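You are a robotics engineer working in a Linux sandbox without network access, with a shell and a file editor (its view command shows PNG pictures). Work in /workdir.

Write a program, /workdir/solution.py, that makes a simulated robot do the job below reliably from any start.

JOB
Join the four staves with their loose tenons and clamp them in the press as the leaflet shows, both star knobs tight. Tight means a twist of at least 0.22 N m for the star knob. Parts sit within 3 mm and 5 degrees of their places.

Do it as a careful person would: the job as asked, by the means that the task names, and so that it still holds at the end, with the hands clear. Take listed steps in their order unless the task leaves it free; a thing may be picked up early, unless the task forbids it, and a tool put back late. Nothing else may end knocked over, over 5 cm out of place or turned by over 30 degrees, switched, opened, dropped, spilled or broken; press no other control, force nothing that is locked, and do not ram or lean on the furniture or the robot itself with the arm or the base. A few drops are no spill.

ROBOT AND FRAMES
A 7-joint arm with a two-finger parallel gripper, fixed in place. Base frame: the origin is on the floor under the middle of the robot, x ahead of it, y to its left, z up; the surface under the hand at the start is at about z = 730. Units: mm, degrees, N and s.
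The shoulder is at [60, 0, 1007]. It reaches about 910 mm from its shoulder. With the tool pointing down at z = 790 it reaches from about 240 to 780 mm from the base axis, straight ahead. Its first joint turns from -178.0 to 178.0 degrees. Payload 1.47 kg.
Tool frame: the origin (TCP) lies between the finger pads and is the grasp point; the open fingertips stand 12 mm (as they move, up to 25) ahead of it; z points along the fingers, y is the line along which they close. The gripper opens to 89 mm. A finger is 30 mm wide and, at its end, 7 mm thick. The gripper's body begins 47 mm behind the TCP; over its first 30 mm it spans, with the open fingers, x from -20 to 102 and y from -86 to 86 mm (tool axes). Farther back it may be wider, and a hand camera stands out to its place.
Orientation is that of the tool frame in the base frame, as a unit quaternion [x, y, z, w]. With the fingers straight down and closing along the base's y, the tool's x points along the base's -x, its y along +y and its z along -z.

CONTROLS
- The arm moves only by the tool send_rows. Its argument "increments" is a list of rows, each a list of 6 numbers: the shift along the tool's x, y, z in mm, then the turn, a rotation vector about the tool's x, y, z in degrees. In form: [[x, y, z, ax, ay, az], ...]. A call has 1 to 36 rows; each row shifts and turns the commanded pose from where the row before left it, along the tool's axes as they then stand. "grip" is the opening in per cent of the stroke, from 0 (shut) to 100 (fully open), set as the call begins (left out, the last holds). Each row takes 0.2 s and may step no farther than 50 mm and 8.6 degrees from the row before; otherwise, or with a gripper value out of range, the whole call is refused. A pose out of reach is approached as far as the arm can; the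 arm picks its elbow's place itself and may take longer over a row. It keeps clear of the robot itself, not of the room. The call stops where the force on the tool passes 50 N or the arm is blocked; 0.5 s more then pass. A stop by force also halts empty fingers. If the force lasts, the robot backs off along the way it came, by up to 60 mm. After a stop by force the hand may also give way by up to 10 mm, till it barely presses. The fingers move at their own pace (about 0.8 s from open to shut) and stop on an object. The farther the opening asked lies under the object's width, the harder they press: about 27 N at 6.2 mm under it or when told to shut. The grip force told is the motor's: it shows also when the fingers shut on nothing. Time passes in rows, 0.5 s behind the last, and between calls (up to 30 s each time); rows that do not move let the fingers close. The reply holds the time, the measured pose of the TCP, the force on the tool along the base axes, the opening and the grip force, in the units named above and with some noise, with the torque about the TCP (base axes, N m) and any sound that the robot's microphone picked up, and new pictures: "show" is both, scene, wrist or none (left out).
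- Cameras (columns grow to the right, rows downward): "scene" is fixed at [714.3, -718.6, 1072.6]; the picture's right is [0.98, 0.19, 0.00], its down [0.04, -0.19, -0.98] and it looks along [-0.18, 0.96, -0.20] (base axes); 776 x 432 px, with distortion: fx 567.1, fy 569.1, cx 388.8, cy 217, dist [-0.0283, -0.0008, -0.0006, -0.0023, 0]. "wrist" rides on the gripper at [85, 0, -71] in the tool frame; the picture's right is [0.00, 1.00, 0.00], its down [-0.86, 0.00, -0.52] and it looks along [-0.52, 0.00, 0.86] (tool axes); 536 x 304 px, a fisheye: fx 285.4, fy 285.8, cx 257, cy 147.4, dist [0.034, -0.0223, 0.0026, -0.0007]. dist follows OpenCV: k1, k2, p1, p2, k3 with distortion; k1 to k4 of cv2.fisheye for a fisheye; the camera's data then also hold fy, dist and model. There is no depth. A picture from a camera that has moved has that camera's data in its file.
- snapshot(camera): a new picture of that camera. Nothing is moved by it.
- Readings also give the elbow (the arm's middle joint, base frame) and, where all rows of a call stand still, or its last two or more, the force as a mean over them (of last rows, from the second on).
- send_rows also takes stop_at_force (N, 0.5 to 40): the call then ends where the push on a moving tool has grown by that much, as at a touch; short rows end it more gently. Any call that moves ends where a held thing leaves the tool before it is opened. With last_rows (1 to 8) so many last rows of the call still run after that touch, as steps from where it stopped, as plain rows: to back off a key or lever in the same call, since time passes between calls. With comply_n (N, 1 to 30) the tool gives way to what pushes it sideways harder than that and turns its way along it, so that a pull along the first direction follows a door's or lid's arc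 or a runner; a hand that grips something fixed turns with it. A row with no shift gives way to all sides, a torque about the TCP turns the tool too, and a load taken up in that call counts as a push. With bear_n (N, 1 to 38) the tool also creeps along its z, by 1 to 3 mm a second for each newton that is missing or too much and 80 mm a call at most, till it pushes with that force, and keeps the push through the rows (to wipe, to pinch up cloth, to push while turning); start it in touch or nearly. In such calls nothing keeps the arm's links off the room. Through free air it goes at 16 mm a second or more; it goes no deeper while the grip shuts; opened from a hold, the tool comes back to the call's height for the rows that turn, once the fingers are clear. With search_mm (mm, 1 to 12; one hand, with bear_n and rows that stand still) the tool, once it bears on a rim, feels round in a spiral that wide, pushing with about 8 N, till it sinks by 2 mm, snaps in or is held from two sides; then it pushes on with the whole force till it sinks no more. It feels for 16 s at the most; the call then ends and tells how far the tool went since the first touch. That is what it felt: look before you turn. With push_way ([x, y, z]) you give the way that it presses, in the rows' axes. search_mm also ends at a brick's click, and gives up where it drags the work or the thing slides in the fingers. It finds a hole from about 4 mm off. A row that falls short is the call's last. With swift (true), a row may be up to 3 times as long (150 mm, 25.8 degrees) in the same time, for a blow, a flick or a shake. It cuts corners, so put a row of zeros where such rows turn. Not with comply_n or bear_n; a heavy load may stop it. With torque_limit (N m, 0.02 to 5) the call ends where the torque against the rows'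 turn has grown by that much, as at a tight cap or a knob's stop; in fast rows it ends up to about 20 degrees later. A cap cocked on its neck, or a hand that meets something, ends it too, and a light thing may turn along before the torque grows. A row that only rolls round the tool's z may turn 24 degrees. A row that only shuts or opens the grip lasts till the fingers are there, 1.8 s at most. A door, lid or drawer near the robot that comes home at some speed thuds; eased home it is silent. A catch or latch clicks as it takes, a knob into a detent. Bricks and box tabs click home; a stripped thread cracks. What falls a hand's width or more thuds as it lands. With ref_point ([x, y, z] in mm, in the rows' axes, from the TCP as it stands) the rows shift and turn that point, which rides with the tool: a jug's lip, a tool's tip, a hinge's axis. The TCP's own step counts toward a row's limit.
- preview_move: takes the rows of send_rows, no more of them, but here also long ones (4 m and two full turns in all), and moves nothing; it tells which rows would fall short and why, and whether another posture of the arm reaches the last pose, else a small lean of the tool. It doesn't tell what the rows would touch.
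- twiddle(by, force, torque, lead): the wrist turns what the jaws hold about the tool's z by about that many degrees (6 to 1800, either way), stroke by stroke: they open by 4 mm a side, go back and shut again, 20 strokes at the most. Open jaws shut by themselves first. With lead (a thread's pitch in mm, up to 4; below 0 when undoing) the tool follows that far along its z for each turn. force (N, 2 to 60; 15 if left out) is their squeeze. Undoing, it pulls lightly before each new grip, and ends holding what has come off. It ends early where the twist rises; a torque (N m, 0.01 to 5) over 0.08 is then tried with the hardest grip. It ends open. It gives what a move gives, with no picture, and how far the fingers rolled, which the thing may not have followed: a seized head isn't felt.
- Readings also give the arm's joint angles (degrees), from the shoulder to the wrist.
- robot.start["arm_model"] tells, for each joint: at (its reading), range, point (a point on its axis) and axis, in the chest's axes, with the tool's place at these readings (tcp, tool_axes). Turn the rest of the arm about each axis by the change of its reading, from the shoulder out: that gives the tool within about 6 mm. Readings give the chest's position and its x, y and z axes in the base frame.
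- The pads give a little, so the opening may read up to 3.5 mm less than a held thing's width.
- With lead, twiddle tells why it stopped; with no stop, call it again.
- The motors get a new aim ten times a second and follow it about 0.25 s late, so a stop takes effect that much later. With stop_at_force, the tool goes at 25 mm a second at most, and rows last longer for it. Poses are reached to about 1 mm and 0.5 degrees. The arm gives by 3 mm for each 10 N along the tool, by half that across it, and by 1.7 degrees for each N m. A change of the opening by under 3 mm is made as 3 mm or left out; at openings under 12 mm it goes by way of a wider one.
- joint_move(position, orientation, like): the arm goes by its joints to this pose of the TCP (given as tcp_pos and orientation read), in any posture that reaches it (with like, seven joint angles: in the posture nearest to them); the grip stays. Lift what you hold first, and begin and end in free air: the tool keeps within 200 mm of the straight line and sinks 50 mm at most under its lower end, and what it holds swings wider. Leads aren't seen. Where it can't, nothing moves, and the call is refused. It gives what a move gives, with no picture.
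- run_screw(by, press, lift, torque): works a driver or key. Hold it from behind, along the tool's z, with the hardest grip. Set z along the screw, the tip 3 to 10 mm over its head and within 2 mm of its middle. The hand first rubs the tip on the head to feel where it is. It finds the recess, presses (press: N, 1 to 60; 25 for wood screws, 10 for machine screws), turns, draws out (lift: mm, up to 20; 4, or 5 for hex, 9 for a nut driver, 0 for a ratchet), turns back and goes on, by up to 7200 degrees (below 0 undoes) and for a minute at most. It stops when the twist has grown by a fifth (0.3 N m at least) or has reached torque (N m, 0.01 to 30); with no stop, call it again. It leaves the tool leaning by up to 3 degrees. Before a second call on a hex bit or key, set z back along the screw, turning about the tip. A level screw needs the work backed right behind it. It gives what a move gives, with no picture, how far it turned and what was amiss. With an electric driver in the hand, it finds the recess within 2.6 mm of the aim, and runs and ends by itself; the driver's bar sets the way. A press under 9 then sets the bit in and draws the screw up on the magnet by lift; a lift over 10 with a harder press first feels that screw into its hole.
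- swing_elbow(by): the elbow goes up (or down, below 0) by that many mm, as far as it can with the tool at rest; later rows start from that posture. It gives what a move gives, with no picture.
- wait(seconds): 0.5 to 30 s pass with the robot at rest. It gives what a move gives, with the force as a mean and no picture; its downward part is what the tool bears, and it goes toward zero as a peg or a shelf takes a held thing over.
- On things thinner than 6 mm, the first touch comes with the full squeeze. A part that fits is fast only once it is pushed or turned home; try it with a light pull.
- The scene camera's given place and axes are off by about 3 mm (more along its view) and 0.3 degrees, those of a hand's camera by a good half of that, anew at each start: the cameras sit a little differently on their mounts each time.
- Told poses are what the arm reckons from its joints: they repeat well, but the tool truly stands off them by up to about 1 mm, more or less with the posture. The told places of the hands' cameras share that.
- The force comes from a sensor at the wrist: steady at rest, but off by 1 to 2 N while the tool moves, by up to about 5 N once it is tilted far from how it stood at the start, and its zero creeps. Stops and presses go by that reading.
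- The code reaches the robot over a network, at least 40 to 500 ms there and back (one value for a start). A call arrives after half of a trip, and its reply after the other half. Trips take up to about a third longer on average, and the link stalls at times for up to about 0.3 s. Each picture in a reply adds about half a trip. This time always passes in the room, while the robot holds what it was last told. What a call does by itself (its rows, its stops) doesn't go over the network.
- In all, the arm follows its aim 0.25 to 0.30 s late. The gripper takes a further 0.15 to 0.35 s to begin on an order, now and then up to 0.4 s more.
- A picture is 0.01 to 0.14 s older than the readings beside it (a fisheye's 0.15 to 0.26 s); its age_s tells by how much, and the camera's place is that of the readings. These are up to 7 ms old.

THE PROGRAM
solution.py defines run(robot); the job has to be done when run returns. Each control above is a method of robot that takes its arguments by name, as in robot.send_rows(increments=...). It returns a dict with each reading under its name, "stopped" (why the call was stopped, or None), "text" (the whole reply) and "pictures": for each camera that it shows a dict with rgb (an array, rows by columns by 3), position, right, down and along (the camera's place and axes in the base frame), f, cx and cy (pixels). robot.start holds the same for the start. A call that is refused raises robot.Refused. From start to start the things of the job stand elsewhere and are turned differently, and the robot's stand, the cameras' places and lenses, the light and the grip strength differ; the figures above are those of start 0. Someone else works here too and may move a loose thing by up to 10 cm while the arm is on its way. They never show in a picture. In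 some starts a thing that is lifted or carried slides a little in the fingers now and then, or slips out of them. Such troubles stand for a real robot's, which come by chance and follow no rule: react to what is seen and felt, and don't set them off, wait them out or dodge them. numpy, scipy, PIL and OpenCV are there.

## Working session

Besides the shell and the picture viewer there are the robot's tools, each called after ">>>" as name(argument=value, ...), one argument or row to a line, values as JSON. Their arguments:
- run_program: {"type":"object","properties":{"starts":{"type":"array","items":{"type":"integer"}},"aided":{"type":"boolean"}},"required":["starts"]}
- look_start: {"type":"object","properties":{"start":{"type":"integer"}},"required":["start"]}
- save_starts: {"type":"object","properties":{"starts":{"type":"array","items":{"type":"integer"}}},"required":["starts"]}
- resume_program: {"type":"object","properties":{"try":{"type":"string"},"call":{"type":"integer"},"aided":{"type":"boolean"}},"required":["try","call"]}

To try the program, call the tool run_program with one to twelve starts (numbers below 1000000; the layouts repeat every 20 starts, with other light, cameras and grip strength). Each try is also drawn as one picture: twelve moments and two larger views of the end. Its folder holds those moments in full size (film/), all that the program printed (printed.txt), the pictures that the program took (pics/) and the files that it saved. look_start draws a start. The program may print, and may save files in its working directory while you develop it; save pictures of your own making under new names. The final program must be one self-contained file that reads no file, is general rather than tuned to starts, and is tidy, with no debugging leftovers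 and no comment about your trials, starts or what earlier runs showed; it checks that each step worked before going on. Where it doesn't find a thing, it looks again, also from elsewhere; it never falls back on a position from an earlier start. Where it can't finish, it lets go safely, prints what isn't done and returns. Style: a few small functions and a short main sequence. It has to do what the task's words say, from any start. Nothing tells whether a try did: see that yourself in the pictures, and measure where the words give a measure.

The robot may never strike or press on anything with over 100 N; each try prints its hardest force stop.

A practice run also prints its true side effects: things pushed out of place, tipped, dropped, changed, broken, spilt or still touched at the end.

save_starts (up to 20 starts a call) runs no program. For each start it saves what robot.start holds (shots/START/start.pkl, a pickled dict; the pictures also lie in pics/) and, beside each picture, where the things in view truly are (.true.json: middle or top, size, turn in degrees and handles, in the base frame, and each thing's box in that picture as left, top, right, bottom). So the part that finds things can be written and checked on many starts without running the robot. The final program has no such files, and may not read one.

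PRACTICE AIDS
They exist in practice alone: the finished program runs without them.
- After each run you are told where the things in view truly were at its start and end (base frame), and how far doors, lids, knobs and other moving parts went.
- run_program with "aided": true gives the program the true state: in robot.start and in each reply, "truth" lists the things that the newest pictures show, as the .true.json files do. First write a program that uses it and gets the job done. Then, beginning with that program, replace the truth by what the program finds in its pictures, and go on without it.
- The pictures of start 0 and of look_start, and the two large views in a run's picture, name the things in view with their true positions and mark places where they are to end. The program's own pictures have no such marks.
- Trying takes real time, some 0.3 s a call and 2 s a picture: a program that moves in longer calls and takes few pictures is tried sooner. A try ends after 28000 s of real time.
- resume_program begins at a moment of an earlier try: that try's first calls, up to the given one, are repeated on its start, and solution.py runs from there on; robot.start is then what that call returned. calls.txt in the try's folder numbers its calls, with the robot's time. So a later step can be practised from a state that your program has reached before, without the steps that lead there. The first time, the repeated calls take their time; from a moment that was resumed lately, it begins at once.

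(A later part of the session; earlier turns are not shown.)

```bash
cd /workdir; wc -l src/*.py; ls runs/019*
```

```text
   89 src/a_geometry.py
  124 src/b_parts.py
   90 src/c_vision.py
  193 src/d_find.py
  130 src/e_arm.py
  143 src/f_plan.py
  152 src/g_look.py
  246 src/h_work.py
 1167 total
runs/019_start300:
calls.txt
film
film.png
log.txt
pics
printed.txt
s0003.pkl
s0006.pkl
s0009.pkl
s0012.pkl
s0015.pkl
s0018.pkl
s0021.pkl
s0024.pkl
s0027.pkl
s0030.pkl
s0033.pkl
s0037.pkl
s0040.pkl
s0043.pkl
s0047.pkl
s0050.pkl
s0053.pkl
s0056.pkl
s0059.pkl
s0062.pkl
s0065.pkl
s0068.pkl
s0071.pkl
s0074.pkl
s0077.pkl
s0080.pkl
s0083.pkl
s0086.pkl
s0090.pkl
s0098.pkl
s0130.pkl
s0133.pkl
s0137.pkl
s0145.pkl
s0169.pkl
s0173.pkl
s0176.pkl
s0180.pkl
s0188.pkl
s0192.pkl
s0201.pkl
s0205.pkl
s0208.pkl
s0212.pkl
s0220.pkl
s0224.pkl
s0233.pkl
s0237.pkl
s0240.pkl
s0244.pkl
s0252.pkl
s0263.pkl
s0267.pkl
s0270.pkl
s0274.pkl
s0282.pkl
s0286.pkl
s0295.pkl
s0299.pkl
s0302.pkl
s0306.pkl
s0314.pkl
s0318.pkl
s0327.pkl
s0331.pkl
s0334.pkl
s0338.pkl
s0346.pkl
s0357.pkl
s0361.pkl
s0364.pkl
s0368.pkl
s0376.pkl
s0380.pkl
s0389.pkl
s0393.pkl
s0396.pkl
s0400.pkl
s0408.pkl
s0412.pkl
s0421.pkl
s0426.pkl
s0429.pkl
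s0433.pkl
s0441.pkl
s0452.pkl
s0456.pkl
s0459.pkl
s0463.pkl
s0471.pkl
s0508.pkl
s0511.pkl
s0514.pkl
s0518.pkl
s0526.pkl
s0530.pkl
s0539.pkl
s0542.pkl
s0545.pkl
s0549.pkl
s0557.pkl
s0561.pkl
s0571.pkl
s0574.pkl
s0577.pkl
s0581.pkl
s0589.pkl
s0593.pkl
s0614.pkl
s0617.pkl
s0620.pkl
s0624.pkl
s0632.pkl
s0636.pkl
s0652.pkl
s0655.pkl
s0659.pkl
s0709.pkl
s0713.pkl
s0757.pkl
s0761.pkl
s0775.pkl
s0779.pkl
s0788.pkl
s0792.pkl
solution.py
start.pkl
state0000.pkl
state0080.pkl
state0170.pkl
state0202.pkl
state0234.pkl
state0264.pkl
state0296.pkl
state0328.pkl
state0358.pkl
state0390.pkl
state0423.pkl
state0453.pkl
state0508.pkl
state0539.pkl
state0571.pkl
state0614.pkl
state0652.pkl
state0706.pkl
state0754.pkl
state0772.pkl
state0785.pkl

runs/019_start303:
calls.txt
film
film.png
log.txt
pics
printed.txt
s0003.pkl
s0006.pkl
s0009.pkl
s0012.pkl
s0015.pkl
s0018.pkl
s0021.pkl
s0024.pkl
s0027.pkl
s0030.pkl
s0033.pkl
s0036.pkl
s0039.pkl
s0042.pkl
s0046.pkl
s0049.pkl
s0052.pkl
s0056.pkl
s0059.pkl
s0062.pkl
s0065.pkl
s0069.pkl
s0077.pkl
s0100.pkl
s0104.pkl
s0107.pkl
s0111.pkl
s0119.pkl
s0123.pkl
s0132.pkl
s0136.pkl
s0139.pkl
s0143.pkl
s0151.pkl
s0155.pkl
s0164.pkl
s0168.pkl
s0171.pkl
s0175.pkl
s0183.pkl
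s0261.pkl
s0264.pkl
s0268.pkl
s0276.pkl
s0287.pkl
s0291.pkl
s0294.pkl
s0298.pkl
s0306.pkl
s0310.pkl
s0319.pkl
s0323.pkl
s0326.pkl
s0330.pkl
s0338.pkl
s0342.pkl
s0351.pkl
s0355.pkl
s0358.pkl
s0362.pkl
s0370.pkl
s0381.pkl
s0385.pkl
s0388.pkl
s0392.pkl
s0400.pkl
s0404.pkl
s0413.pkl
s0417.pkl
s0420.pkl
s0424.pkl
s0432.pkl
s0436.pkl
s0445.pkl
s0449.pkl
s0452.pkl
s0456.pkl
s0464.pkl
s0476.pkl
s0480.pkl
s0483.pkl
s0487.pkl
s0495.pkl
s0512.pkl
s0515.pkl
s0518.pkl
s0522.pkl
s0530.pkl
s0534.pkl
s0549.pkl
s0552.pkl
s0555.pkl
s0559.pkl
s0567.pkl
s0571.pkl
s0580.pkl
s0583.pkl
s0586.pkl
s0589.pkl
s0592.pkl
s0596.pkl
s0610.pkl
s0613.pkl
s0617.pkl
s0625.pkl
s0629.pkl
s0637.pkl
s0640.pkl
s0643.pkl
s0647.pkl
s0655.pkl
s0659.pkl
s0677.pkl
s0680.pkl
s0684.pkl
s0724.pkl
s0728.pkl
s0782.pkl
s0786.pkl
s0800.pkl
s0804.pkl
s0813.pkl
s0817.pkl
solution.py
start.pkl
state0000.pkl
state0059.pkl
state0101.pkl
state0133.pkl
state0165.pkl
state0288.pkl
state0320.pkl
state0352.pkl
state0382.pkl
state0414.pkl
state0446.pkl
state0477.pkl
state0512.pkl
state0549.pkl
state0580.pkl
state0637.pkl
state0677.pkl
state0721.pkl
state0779.pkl
state0797.pkl
state0810.pkl

runs/019_start305:
calls.txt
film
film.png
log.txt
pics
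printed.txt
s0003.pkl
s0006.pkl
s0009.pkl
s0012.pkl
s0015.pkl
s0018.pkl
s0021.pkl
s0024.pkl
s0027.pkl
s0030.pkl
s0033.pkl
s0036.pkl
s0039.pkl
s0042.pkl
s0046.pkl
s0049.pkl
s0052.pkl
s0056.pkl
s0059.pkl
s0063.pkl
s0071.pkl
s0103.pkl
s0106.pkl
s0110.pkl
s0118.pkl
s0141.pkl
s0145.pkl
s0148.pkl
s0152.pkl
s0160.pkl
s0164.pkl
s0173.pkl
s0177.pkl
s0180.pkl
s0184.pkl
s0192.pkl
s0196.pkl
s0205.pkl
s0209.pkl
s0212.pkl
s0216.pkl
s0224.pkl
s0239.pkl
s0244.pkl
s0247.pkl
s0251.pkl
s0259.pkl
s0263.pkl
s0272.pkl
s0277.pkl
s0280.pkl
s0284.pkl
s0292.pkl
s0296.pkl
s0305.pkl
s0309.pkl
s0312.pkl
s0316.pkl
s0324.pkl
s0335.pkl
s0340.pkl
s0343.pkl
s0347.pkl
s0355.pkl
s0359.pkl
s0368.pkl
s0372.pkl
s0375.pkl
s0379.pkl
s0387.pkl
s0391.pkl
s0400.pkl
s0404.pkl
s0407.pkl
s0411.pkl
s0421.pkl
s0424.pkl
s0428.pkl
s0436.pkl
s0449.pkl
s0453.pkl
s0456.pkl
s0460.pkl
s0470.pkl
s0473.pkl
s0477.pkl
s0485.pkl
s0508.pkl
s0511.pkl
s0514.pkl
s0518.pkl
s0527.pkl
s0530.pkl
s0534.pkl
s0543.pkl
s0546.pkl
s0550.pkl
s0558.pkl
s0562.pkl
s0571.pkl
s0574.pkl
s0577.pkl
s0581.pkl
s0589.pkl
s0594.pkl
s0597.pkl
s0600.pkl
s0603.pkl
s0606.pkl
s0609.pkl
s0612.pkl
s0615.pkl
s0618.pkl
s0621.pkl
s0624.pkl
s0627.pkl
s0630.pkl
s0633.pkl
s0636.pkl
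s0639.pkl
s0642.pkl
s0645.pkl
s0648.pkl
s0651.pkl
s0654.pkl
s0657.pkl
s0660.pkl
s0663.pkl
s0666.pkl
s0669.pkl
s0672.pkl
s0675.pkl
s0678.pkl
s0681.pkl
s0684.pkl
s0687.pkl
s0690.pkl
s0693.pkl
s0696.pkl
s0699.pkl
s0702.pkl
s0705.pkl
s0708.pkl
s0711.pkl
s0714.pkl
s0717.pkl
s0720.pkl
s0723.pkl
s0726.pkl
s0729.pkl
s0732.pkl
s0735.pkl
s0738.pkl
s0741.pkl
s0744.pkl
s0747.pkl
s0750.pkl
s0753.pkl
s0756.pkl
s0759.pkl
s0762.pkl
s0765.pkl
s0768.pkl
s0771.pkl
s0774.pkl
s0777.pkl
s0780.pkl
s0783.pkl
s0786.pkl
s0789.pkl
s0792.pkl
s0795.pkl
s0798.pkl
s0801.pkl
s0804.pkl
s0807.pkl
s0810.pkl
s0813.pkl
s0816.pkl
s0819.pkl
s0822.pkl
s0825.pkl
s0828.pkl
s0831.pkl
s0834.pkl
s0837.pkl
s0840.pkl
s0843.pkl
s0846.pkl
s0849.pkl
s0852.pkl
s0855.pkl
s0858.pkl
s0861.pkl
s0864.pkl
s0867.pkl
s0870.pkl
s0873.pkl
s0876.pkl
s0879.pkl
s0882.pkl
s0885.pkl
s0888.pkl
s0891.pkl
s0894.pkl
s0897.pkl
s0900.pkl
s0903.pkl
s0906.pkl
s0909.pkl
s0912.pkl
s0915.pkl
s0918.pkl
s0921.pkl
s0924.pkl
s0927.pkl
s0930.pkl
solution.py
start.pkl
state0000.pkl
state0053.pkl
state0142.pkl
state0174.pkl
state0206.pkl
state0241.pkl
state0274.pkl
state0306.pkl
state0337.pkl
state0369.pkl
state0401.pkl
state0450.pkl
state0508.pkl
state0571.pkl

runs/019_start306:
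calls.txt
film
film.png
log.txt
pics
printed.txt
s0003.pkl
s0006.pkl
s0009.pkl
s0012.pkl
s0015.pkl
s0018.pkl
s0021.pkl
s0024.pkl
s0027.pkl
s0030.pkl
s0033.pkl
s0036.pkl
s0039.pkl
s0043.pkl
s0046.pkl
s0049.pkl
s0053.pkl
s0056.pkl
s0060.pkl
s0068.pkl
s0091.pkl
s0095.pkl
s0098.pkl
s0102.pkl
s0110.pkl
s0114.pkl
s0123.pkl
s0127.pkl
s0130.pkl
s0134.pkl
s0142.pkl
s0146.pkl
s0157.pkl
s0161.pkl
s0164.pkl
s0168.pkl
s0176.pkl
s0187.pkl
s0191.pkl
s0194.pkl
s0198.pkl
s0206.pkl
s0210.pkl
s0219.pkl
s0223.pkl
s0226.pkl
s0230.pkl
s0239.pkl
s0243.pkl
s0252.pkl
s0256.pkl
s0259.pkl
s0263.pkl
s0271.pkl
s0282.pkl
s0286.pkl
s0289.pkl
s0293.pkl
s0301.pkl
s0305.pkl
s0314.pkl
s0318.pkl
s0321.pkl
s0325.pkl
s0333.pkl
s0337.pkl
s0346.pkl
s0350.pkl
s0353.pkl
s0357.pkl
s0365.pkl
s0376.pkl
s0380.pkl
s0383.pkl
s0387.pkl
s0394.pkl
s0397.pkl
s0401.pkl
s0409.pkl
s0420.pkl
s0423.pkl
s0426.pkl
s0430.pkl
s0433.pkl
s0437.pkl
s0440.pkl
s0444.pkl
s0447.pkl
s0451.pkl
s0454.pkl
s0458.pkl
s0461.pkl
s0465.pkl
s0468.pkl
s0472.pkl
s0475.pkl
solution.py
start.pkl
state0000.pkl
state0050.pkl
state0092.pkl
state0124.pkl
state0158.pkl
state0188.pkl
state0220.pkl
state0253.pkl
state0283.pkl
state0315.pkl
state0347.pkl
state0377.pkl
state0420.pkl

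runs/019_start307:
calls.txt
film
film.png
log.txt
pics
printed.txt
s0004.pkl
s0007.pkl
s0010.pkl
s0013.pkl
s0016.pkl
s0019.pkl
s0022.pkl
s0025.pkl
s0028.pkl
s0031.pkl
s0034.pkl
s0037.pkl
s0040.pkl
s0043.pkl
s0046.pkl
s0050.pkl
s0053.pkl
s0056.pkl
s0060.pkl
s0063.pkl
s0067.pkl
s0075.pkl
s0087.pkl
s0091.pkl
s0094.pkl
s0098.pkl
s0106.pkl
s0110.pkl
s0119.pkl
s0123.pkl
s0126.pkl
s0130.pkl
s0138.pkl
s0142.pkl
s0151.pkl
s0155.pkl
s0158.pkl
s0162.pkl
s0170.pkl
s0181.pkl
s0185.pkl
s0188.pkl
s0192.pkl
s0200.pkl
s0204.pkl
s0213.pkl
s0217.pkl
s0220.pkl
s0224.pkl
s0232.pkl
s0236.pkl
s0245.pkl
s0249.pkl
s0252.pkl
s0256.pkl
s0264.pkl
s0285.pkl
s0289.pkl
s0292.pkl
s0296.pkl
s0304.pkl
s0308.pkl
s0317.pkl
s0321.pkl
s0324.pkl
s0328.pkl
s0336.pkl
s0340.pkl
s0349.pkl
s0353.pkl
s0356.pkl
s0360.pkl
s0368.pkl
s0380.pkl
s0384.pkl
s0387.pkl
s0391.pkl
s0399.pkl
s0414.pkl
s0417.pkl
s0420.pkl
s0424.pkl
s0432.pkl
s0436.pkl
s0445.pkl
s0448.pkl
s0451.pkl
s0455.pkl
s0463.pkl
s0467.pkl
s0480.pkl
s0483.pkl
s0486.pkl
s0489.pkl
s0492.pkl
s0496.pkl
s0499.pkl
s0503.pkl
s0506.pkl
s0510.pkl
s0513.pkl
s0517.pkl
s0520.pkl
s0524.pkl
s0527.pkl
s0531.pkl
s0534.pkl
s0538.pkl
s0541.pkl
solution.py
start.pkl
state0000.pkl
state0057.pkl
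state0088.pkl
state0120.pkl
state0152.pkl
state0182.pkl
state0214.pkl
state0246.pkl
state0286.pkl
state0318.pkl
state0350.pkl
state0381.pkl
state0414.pkl
state0445.pkl
state0480.pkl

runs/019_start310:
calls.txt
film
film.png
log.txt
pics
printed.txt
s0003.pkl
s0006.pkl
s0009.pkl
s0012.pkl
s0015.pkl
s0018.pkl
s0021.pkl
s0024.pkl
s0027.pkl
s0030.pkl
s0033.pkl
s0036.pkl
s0039.pkl
s0043.pkl
s0046.pkl
s0049.pkl
s0053.pkl
s0056.pkl
s0060.pkl
s0068.pkl
s0091.pkl
s0095.pkl
s0098.pkl
s0102.pkl
s0110.pkl
s0114.pkl
s0123.pkl
s0127.pkl
s0130.pkl
s0134.pkl
s0142.pkl
s0146.pkl
s0155.pkl
s0159.pkl
s0162.pkl
s0166.pkl
s0174.pkl
s0185.pkl
s0189.pkl
s0192.pkl
s0196.pkl
s0204.pkl
s0208.pkl
s0217.pkl
s0221.pkl
s0224.pkl
s0228.pkl
s0236.pkl
s0240.pkl
s0249.pkl
s0253.pkl
s0256.pkl
s0260.pkl
s0268.pkl
s0279.pkl
s0283.pkl
s0286.pkl
s0290.pkl
s0298.pkl
s0302.pkl
s0311.pkl
s0315.pkl
s0318.pkl
s0322.pkl
s0330.pkl
s0334.pkl
s0343.pkl
s0348.pkl
s0351.pkl
s0355.pkl
s0363.pkl
s0374.pkl
s0378.pkl
s0381.pkl
s0385.pkl
s0393.pkl
s0414.pkl
s0417.pkl
s0420.pkl
s0424.pkl
s0427.pkl
s0431.pkl
s0434.pkl
s0438.pkl
s0441.pkl
s0445.pkl
s0448.pkl
s0452.pkl
s0455.pkl
s0459.pkl
s0462.pkl
s0466.pkl
s0469.pkl
solution.py
start.pkl
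state0000.pkl
state0050.pkl
state0092.pkl
state0124.pkl
state0156.pkl
state0186.pkl
state0218.pkl
state0250.pkl
state0280.pkl
state0312.pkl
state0345.pkl
state0375.pkl
state0414.pkl

runs/019_start311:
calls.txt
film
film.png
log.txt
pics
printed.txt
s0003.pkl
s0006.pkl
s0009.pkl
s0012.pkl
s0015.pkl
s0018.pkl
s0021.pkl
s0024.pkl
s0027.pkl
s0030.pkl
s0033.pkl
s0036.pkl
s0039.pkl
s0043.pkl
s0046.pkl
s0049.pkl
s0053.pkl
s0056.pkl
s0060.pkl
s0068.pkl
s0094.pkl
s0098.pkl
s0101.pkl
s0105.pkl
s0113.pkl
s0117.pkl
s0126.pkl
s0130.pkl
s0133.pkl
s0137.pkl
s0146.pkl
s0150.pkl
s0161.pkl
s0165.pkl
s0168.pkl
s0172.pkl
s0180.pkl
s0195.pkl
s0199.pkl
s0202.pkl
s0206.pkl
s0214.pkl
s0218.pkl
s0231.pkl
s0235.pkl
s0238.pkl
s0242.pkl
s0250.pkl
s0254.pkl
s0287.pkl
s0290.pkl
s0294.pkl
s0302.pkl
s0306.pkl
s0315.pkl
s0319.pkl
s0322.pkl
s0326.pkl
s0334.pkl
s0345.pkl
s0349.pkl
s0352.pkl
s0356.pkl
s0364.pkl
s0368.pkl
s0377.pkl
s0381.pkl
s0384.pkl
s0388.pkl
s0396.pkl
s0400.pkl
s0409.pkl
s0413.pkl
s0416.pkl
s0420.pkl
s0428.pkl
s0439.pkl
s0443.pkl
s0446.pkl
s0450.pkl
s0458.pkl
s0469.pkl
s0472.pkl
s0475.pkl
s0479.pkl
s0487.pkl
s0491.pkl
s0500.pkl
s0503.pkl
s0506.pkl
s0510.pkl
s0518.pkl
s0522.pkl
s0533.pkl
s0536.pkl
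s0539.pkl
s0543.pkl
s0551.pkl
s0555.pkl
s0563.pkl
s0566.pkl
s0569.pkl
s0573.pkl
s0581.pkl
s0585.pkl
s0593.pkl
s0596.pkl
s0600.pkl
s0646.pkl
s0650.pkl
s0694.pkl
s0698.pkl
s0712.pkl
s0716.pkl
s0725.pkl
s0729.pkl
solution.py
start.pkl
state0000.pkl
state0050.pkl
state0095.pkl
state0127.pkl
state0162.pkl
state0196.pkl
state0232.pkl
state0316.pkl
state0346.pkl
state0378.pkl
state0410.pkl
state0440.pkl
state0469.pkl
state0500.pkl
state0533.pkl
state0563.pkl
state0593.pkl
state0643.pkl
state0691.pkl
state0709.pkl
state0722.pkl

runs/019_start312:
calls.txt
film
film.png
log.txt
pics
printed.txt
s0003.pkl
s0006.pkl
s0009.pkl
s0012.pkl
s0015.pkl
s0018.pkl
s0021.pkl
s0024.pkl
s0027.pkl
s0030.pkl
s0033.pkl
s0036.pkl
s0039.pkl
s0043.pkl
s0046.pkl
s0049.pkl
s0053.pkl
s0056.pkl
s0060.pkl
s0070.pkl
s0073.pkl
s0076.pkl
s0079.pkl
s0082.pkl
s0085.pkl
s0088.pkl
s0091.pkl
s0094.pkl
s0097.pkl
s0100.pkl
s0103.pkl
s0106.pkl
s0109.pkl
s0112.pkl
s0115.pkl
s0118.pkl
s0121.pkl
s0124.pkl
s0127.pkl
s0130.pkl
s0133.pkl
s0136.pkl
s0139.pkl
s0142.pkl
s0145.pkl
s0148.pkl
s0151.pkl
solution.py
start.pkl
state0000.pkl
state0050.pkl

runs/019_start313:
calls.txt
film
film.png
log.txt
pics
printed.txt
s0003.pkl
s0006.pkl
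s0009.pkl
s0012.pkl
s0015.pkl
s0018.pkl
s0021.pkl
s0024.pkl
s0027.pkl
s0030.pkl
s0033.pkl
s0036.pkl
s0040.pkl
s0043.pkl
s0046.pkl
s0050.pkl
s0053.pkl
s0057.pkl
s0065.pkl
s0088.pkl
s0092.pkl
s0095.pkl
s0099.pkl
s0107.pkl
s0111.pkl
s0120.pkl
s0124.pkl
s0127.pkl
s0131.pkl
s0139.pkl
s0143.pkl
s0152.pkl
s0156.pkl
s0159.pkl
s0163.pkl
s0171.pkl
s0182.pkl
s0186.pkl
s0189.pkl
s0193.pkl
s0201.pkl
s0205.pkl
s0214.pkl
s0218.pkl
s0221.pkl
s0225.pkl
s0233.pkl
s0237.pkl
s0246.pkl
s0250.pkl
s0253.pkl
s0257.pkl
s0265.pkl
s0276.pkl
s0280.pkl
s0283.pkl
s0287.pkl
s0295.pkl
s0299.pkl
s0309.pkl
s0313.pkl
s0316.pkl
s0320.pkl
s0328.pkl
s0332.pkl
s0341.pkl
s0345.pkl
s0348.pkl
s0352.pkl
s0360.pkl
s0371.pkl
s0375.pkl
s0378.pkl
s0382.pkl
s0390.pkl
s0408.pkl
s0411.pkl
s0414.pkl
s0417.pkl
s0420.pkl
s0423.pkl
s0426.pkl
s0429.pkl
s0432.pkl
s0435.pkl
s0438.pkl
s0441.pkl
solution.py
start.pkl
state0000.pkl
state0047.pkl
state0089.pkl
state0121.pkl
state0153.pkl
state0183.pkl
state0215.pkl
state0247.pkl
state0277.pkl
state0310.pkl
state0342.pkl
state0372.pkl

runs/019_start315:
calls.txt
film
film.png
log.txt
pics
printed.txt
s0004.pkl
s0007.pkl
s0010.pkl
s0013.pkl
s0016.pkl
s0019.pkl
s0022.pkl
s0025.pkl
s0028.pkl
s0031.pkl
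s0034.pkl
s0037.pkl
s0041.pkl
s0044.pkl
s0047.pkl
s0051.pkl
s0054.pkl
s0058.pkl
s0066.pkl
s0087.pkl
s0092.pkl
s0095.pkl
s0099.pkl
s0107.pkl
s0111.pkl
s0120.pkl
s0124.pkl
s0127.pkl
s0131.pkl
s0139.pkl
s0143.pkl
s0153.pkl
s0157.pkl
s0160.pkl
s0164.pkl
s0172.pkl
s0189.pkl
s0193.pkl
s0196.pkl
s0200.pkl
s0208.pkl
s0212.pkl
s0221.pkl
s0225.pkl
s0228.pkl
s0232.pkl
s0240.pkl
s0244.pkl
s0253.pkl
s0257.pkl
s0260.pkl
s0264.pkl
s0272.pkl
s0283.pkl
s0287.pkl
s0290.pkl
s0294.pkl
s0302.pkl
s0306.pkl
s0315.pkl
s0319.pkl
s0322.pkl
s0326.pkl
s0334.pkl
s0338.pkl
s0347.pkl
s0351.pkl
s0354.pkl
s0358.pkl
s0366.pkl
s0379.pkl
s0383.pkl
s0386.pkl
s0390.pkl
s0398.pkl
s0417.pkl
s0420.pkl
s0423.pkl
s0427.pkl
s0435.pkl
s0439.pkl
s0454.pkl
s0457.pkl
s0460.pkl
s0464.pkl
s0472.pkl
s0476.pkl
s0485.pkl
s0488.pkl
s0491.pkl
s0495.pkl
s0503.pkl
s0507.pkl
s0515.pkl
s0518.pkl
s0521.pkl
s0525.pkl
s0540.pkl
s0543.pkl
s0547.pkl
s0555.pkl
s0559.pkl
s0567.pkl
s0570.pkl
s0574.pkl
s0614.pkl
s0618.pkl
s0662.pkl
s0666.pkl
s0675.pkl
s0679.pkl
s0689.pkl
s0693.pkl
solution.py
start.pkl
state0000.pkl
state0048.pkl
state0089.pkl
state0121.pkl
state0154.pkl
state0190.pkl
state0222.pkl
state0254.pkl
state0284.pkl
state0316.pkl
state0348.pkl
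state0380.pkl
state0417.pkl
state0454.pkl
state0485.pkl
state0515.pkl
state0567.pkl
state0611.pkl
state0659.pkl
state0672.pkl
state0686.pkl

runs/019_start318:
calls.txt
film
film.png
log.txt
pics
printed.txt
s0004.pkl
s0007.pkl
s0010.pkl
s0013.pkl
s0016.pkl
s0019.pkl
s0022.pkl
s0025.pkl
s0028.pkl
s0031.pkl
s0034.pkl
s0037.pkl
s0041.pkl
s0044.pkl
s0047.pkl
s0051.pkl
s0054.pkl
s0057.pkl
s0060.pkl
s0063.pkl
s0066.pkl
s0069.pkl
s0072.pkl
s0075.pkl
s0078.pkl
s0081.pkl
s0084.pkl
s0087.pkl
s0091.pkl
s0099.pkl
s0132.pkl
s0135.pkl
s0139.pkl
s0147.pkl
s0182.pkl
s0185.pkl
s0189.pkl
s0197.pkl
s0205.pkl
s0208.pkl
s0211.pkl
s0214.pkl
s0217.pkl
s0220.pkl
s0223.pkl
s0226.pkl
s0229.pkl
s0232.pkl
s0236.pkl
s0251.pkl
s0254.pkl
s0257.pkl
s0260.pkl
s0264.pkl
s0279.pkl
s0282.pkl
s0286.pkl
s0294.pkl
s0326.pkl
s0329.pkl
s0333.pkl
s0341.pkl
s0365.pkl
s0369.pkl
s0372.pkl
s0376.pkl
s0384.pkl
s0388.pkl
s0397.pkl
s0401.pkl
s0404.pkl
s0408.pkl
s0416.pkl
s0420.pkl
s0431.pkl
s0435.pkl
s0438.pkl
s0442.pkl
s0450.pkl
s0461.pkl
s0465.pkl
s0468.pkl
s0472.pkl
s0480.pkl
s0484.pkl
s0493.pkl
s0497.pkl
s0500.pkl
s0504.pkl
s0512.pkl
s0516.pkl
s0525.pkl
s0529.pkl
s0532.pkl
s0536.pkl
s0544.pkl
s0555.pkl
s0559.pkl
s0562.pkl
s0566.pkl
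s0574.pkl
s0578.pkl
s0587.pkl
s0591.pkl
s0594.pkl
s0598.pkl
s0606.pkl
s0610.pkl
s0621.pkl
s0625.pkl
s0628.pkl
s0632.pkl
s0640.pkl
s0651.pkl
s0655.pkl
s0658.pkl
s0662.pkl
s0670.pkl
s0691.pkl
s0694.pkl
s0697.pkl
s0701.pkl
s0715.pkl
s0718.pkl
s0722.pkl
s0730.pkl
s0734.pkl
s0743.pkl
s0746.pkl
s0749.pkl
s0753.pkl
s0761.pkl
s0765.pkl
s0788.pkl
s0791.pkl
s0794.pkl
s0798.pkl
s0806.pkl
s0810.pkl
s0818.pkl
s0821.pkl
s0824.pkl
s0828.pkl
s0836.pkl
s0840.pkl
s0852.pkl
s0855.pkl
s0859.pkl
s0899.pkl
s0903.pkl
s0947.pkl
s0951.pkl
s0965.pkl
s0969.pkl
s0978.pkl
s0982.pkl
solution.py
start.pkl
state0000.pkl
state0081.pkl
state0366.pkl
state0398.pkl
state0432.pkl
state0462.pkl
state0494.pkl
state0526.pkl
state0556.pkl
state0588.pkl
state0622.pkl
state0652.pkl
state0691.pkl
state0743.pkl
state0788.pkl
state0818.pkl
state0852.pkl
state0896.pkl
state0944.pkl
state0962.pkl
state0975.pkl

runs/019_start319:
calls.txt
film
film.png
log.txt
pics
printed.txt
s0003.pkl
s0006.pkl
s0009.pkl
s0012.pkl
s0015.pkl
s0018.pkl
s0021.pkl
s0024.pkl
s0027.pkl
s0030.pkl
s0033.pkl
s0036.pkl
s0040.pkl
s0043.pkl
s0046.pkl
s0050.pkl
s0053.pkl
s0057.pkl
s0065.pkl
s0076.pkl
s0080.pkl
s0083.pkl
s0087.pkl
s0095.pkl
s0099.pkl
s0108.pkl
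s0112.pkl
s0115.pkl
s0119.pkl
s0127.pkl
s0131.pkl
s0140.pkl
s0144.pkl
s0147.pkl
s0151.pkl
s0159.pkl
s0170.pkl
s0174.pkl
s0177.pkl
s0181.pkl
s0189.pkl
s0193.pkl
s0202.pkl
s0206.pkl
s0209.pkl
s0213.pkl
s0221.pkl
s0225.pkl
s0234.pkl
s0238.pkl
s0241.pkl
s0245.pkl
s0253.pkl
s0264.pkl
s0268.pkl
s0271.pkl
s0275.pkl
s0283.pkl
s0287.pkl
s0296.pkl
s0300.pkl
s0303.pkl
s0307.pkl
s0315.pkl
s0319.pkl
s0328.pkl
s0332.pkl
s0335.pkl
s0339.pkl
s0347.pkl
s0359.pkl
s0363.pkl
s0366.pkl
s0370.pkl
s0378.pkl
s0401.pkl
s0404.pkl
s0407.pkl
s0410.pkl
s0413.pkl
s0416.pkl
s0419.pkl
s0422.pkl
s0425.pkl
s0428.pkl
s0431.pkl
s0434.pkl
s0437.pkl
s0440.pkl
s0443.pkl
s0446.pkl
s0449.pkl
solution.py
start.pkl
state0000.pkl
state0047.pkl
state0077.pkl
state0109.pkl
state0141.pkl
state0171.pkl
state0203.pkl
state0235.pkl
state0265.pkl
state0297.pkl
state0329.pkl
state0360.pkl
state0401.pkl
```

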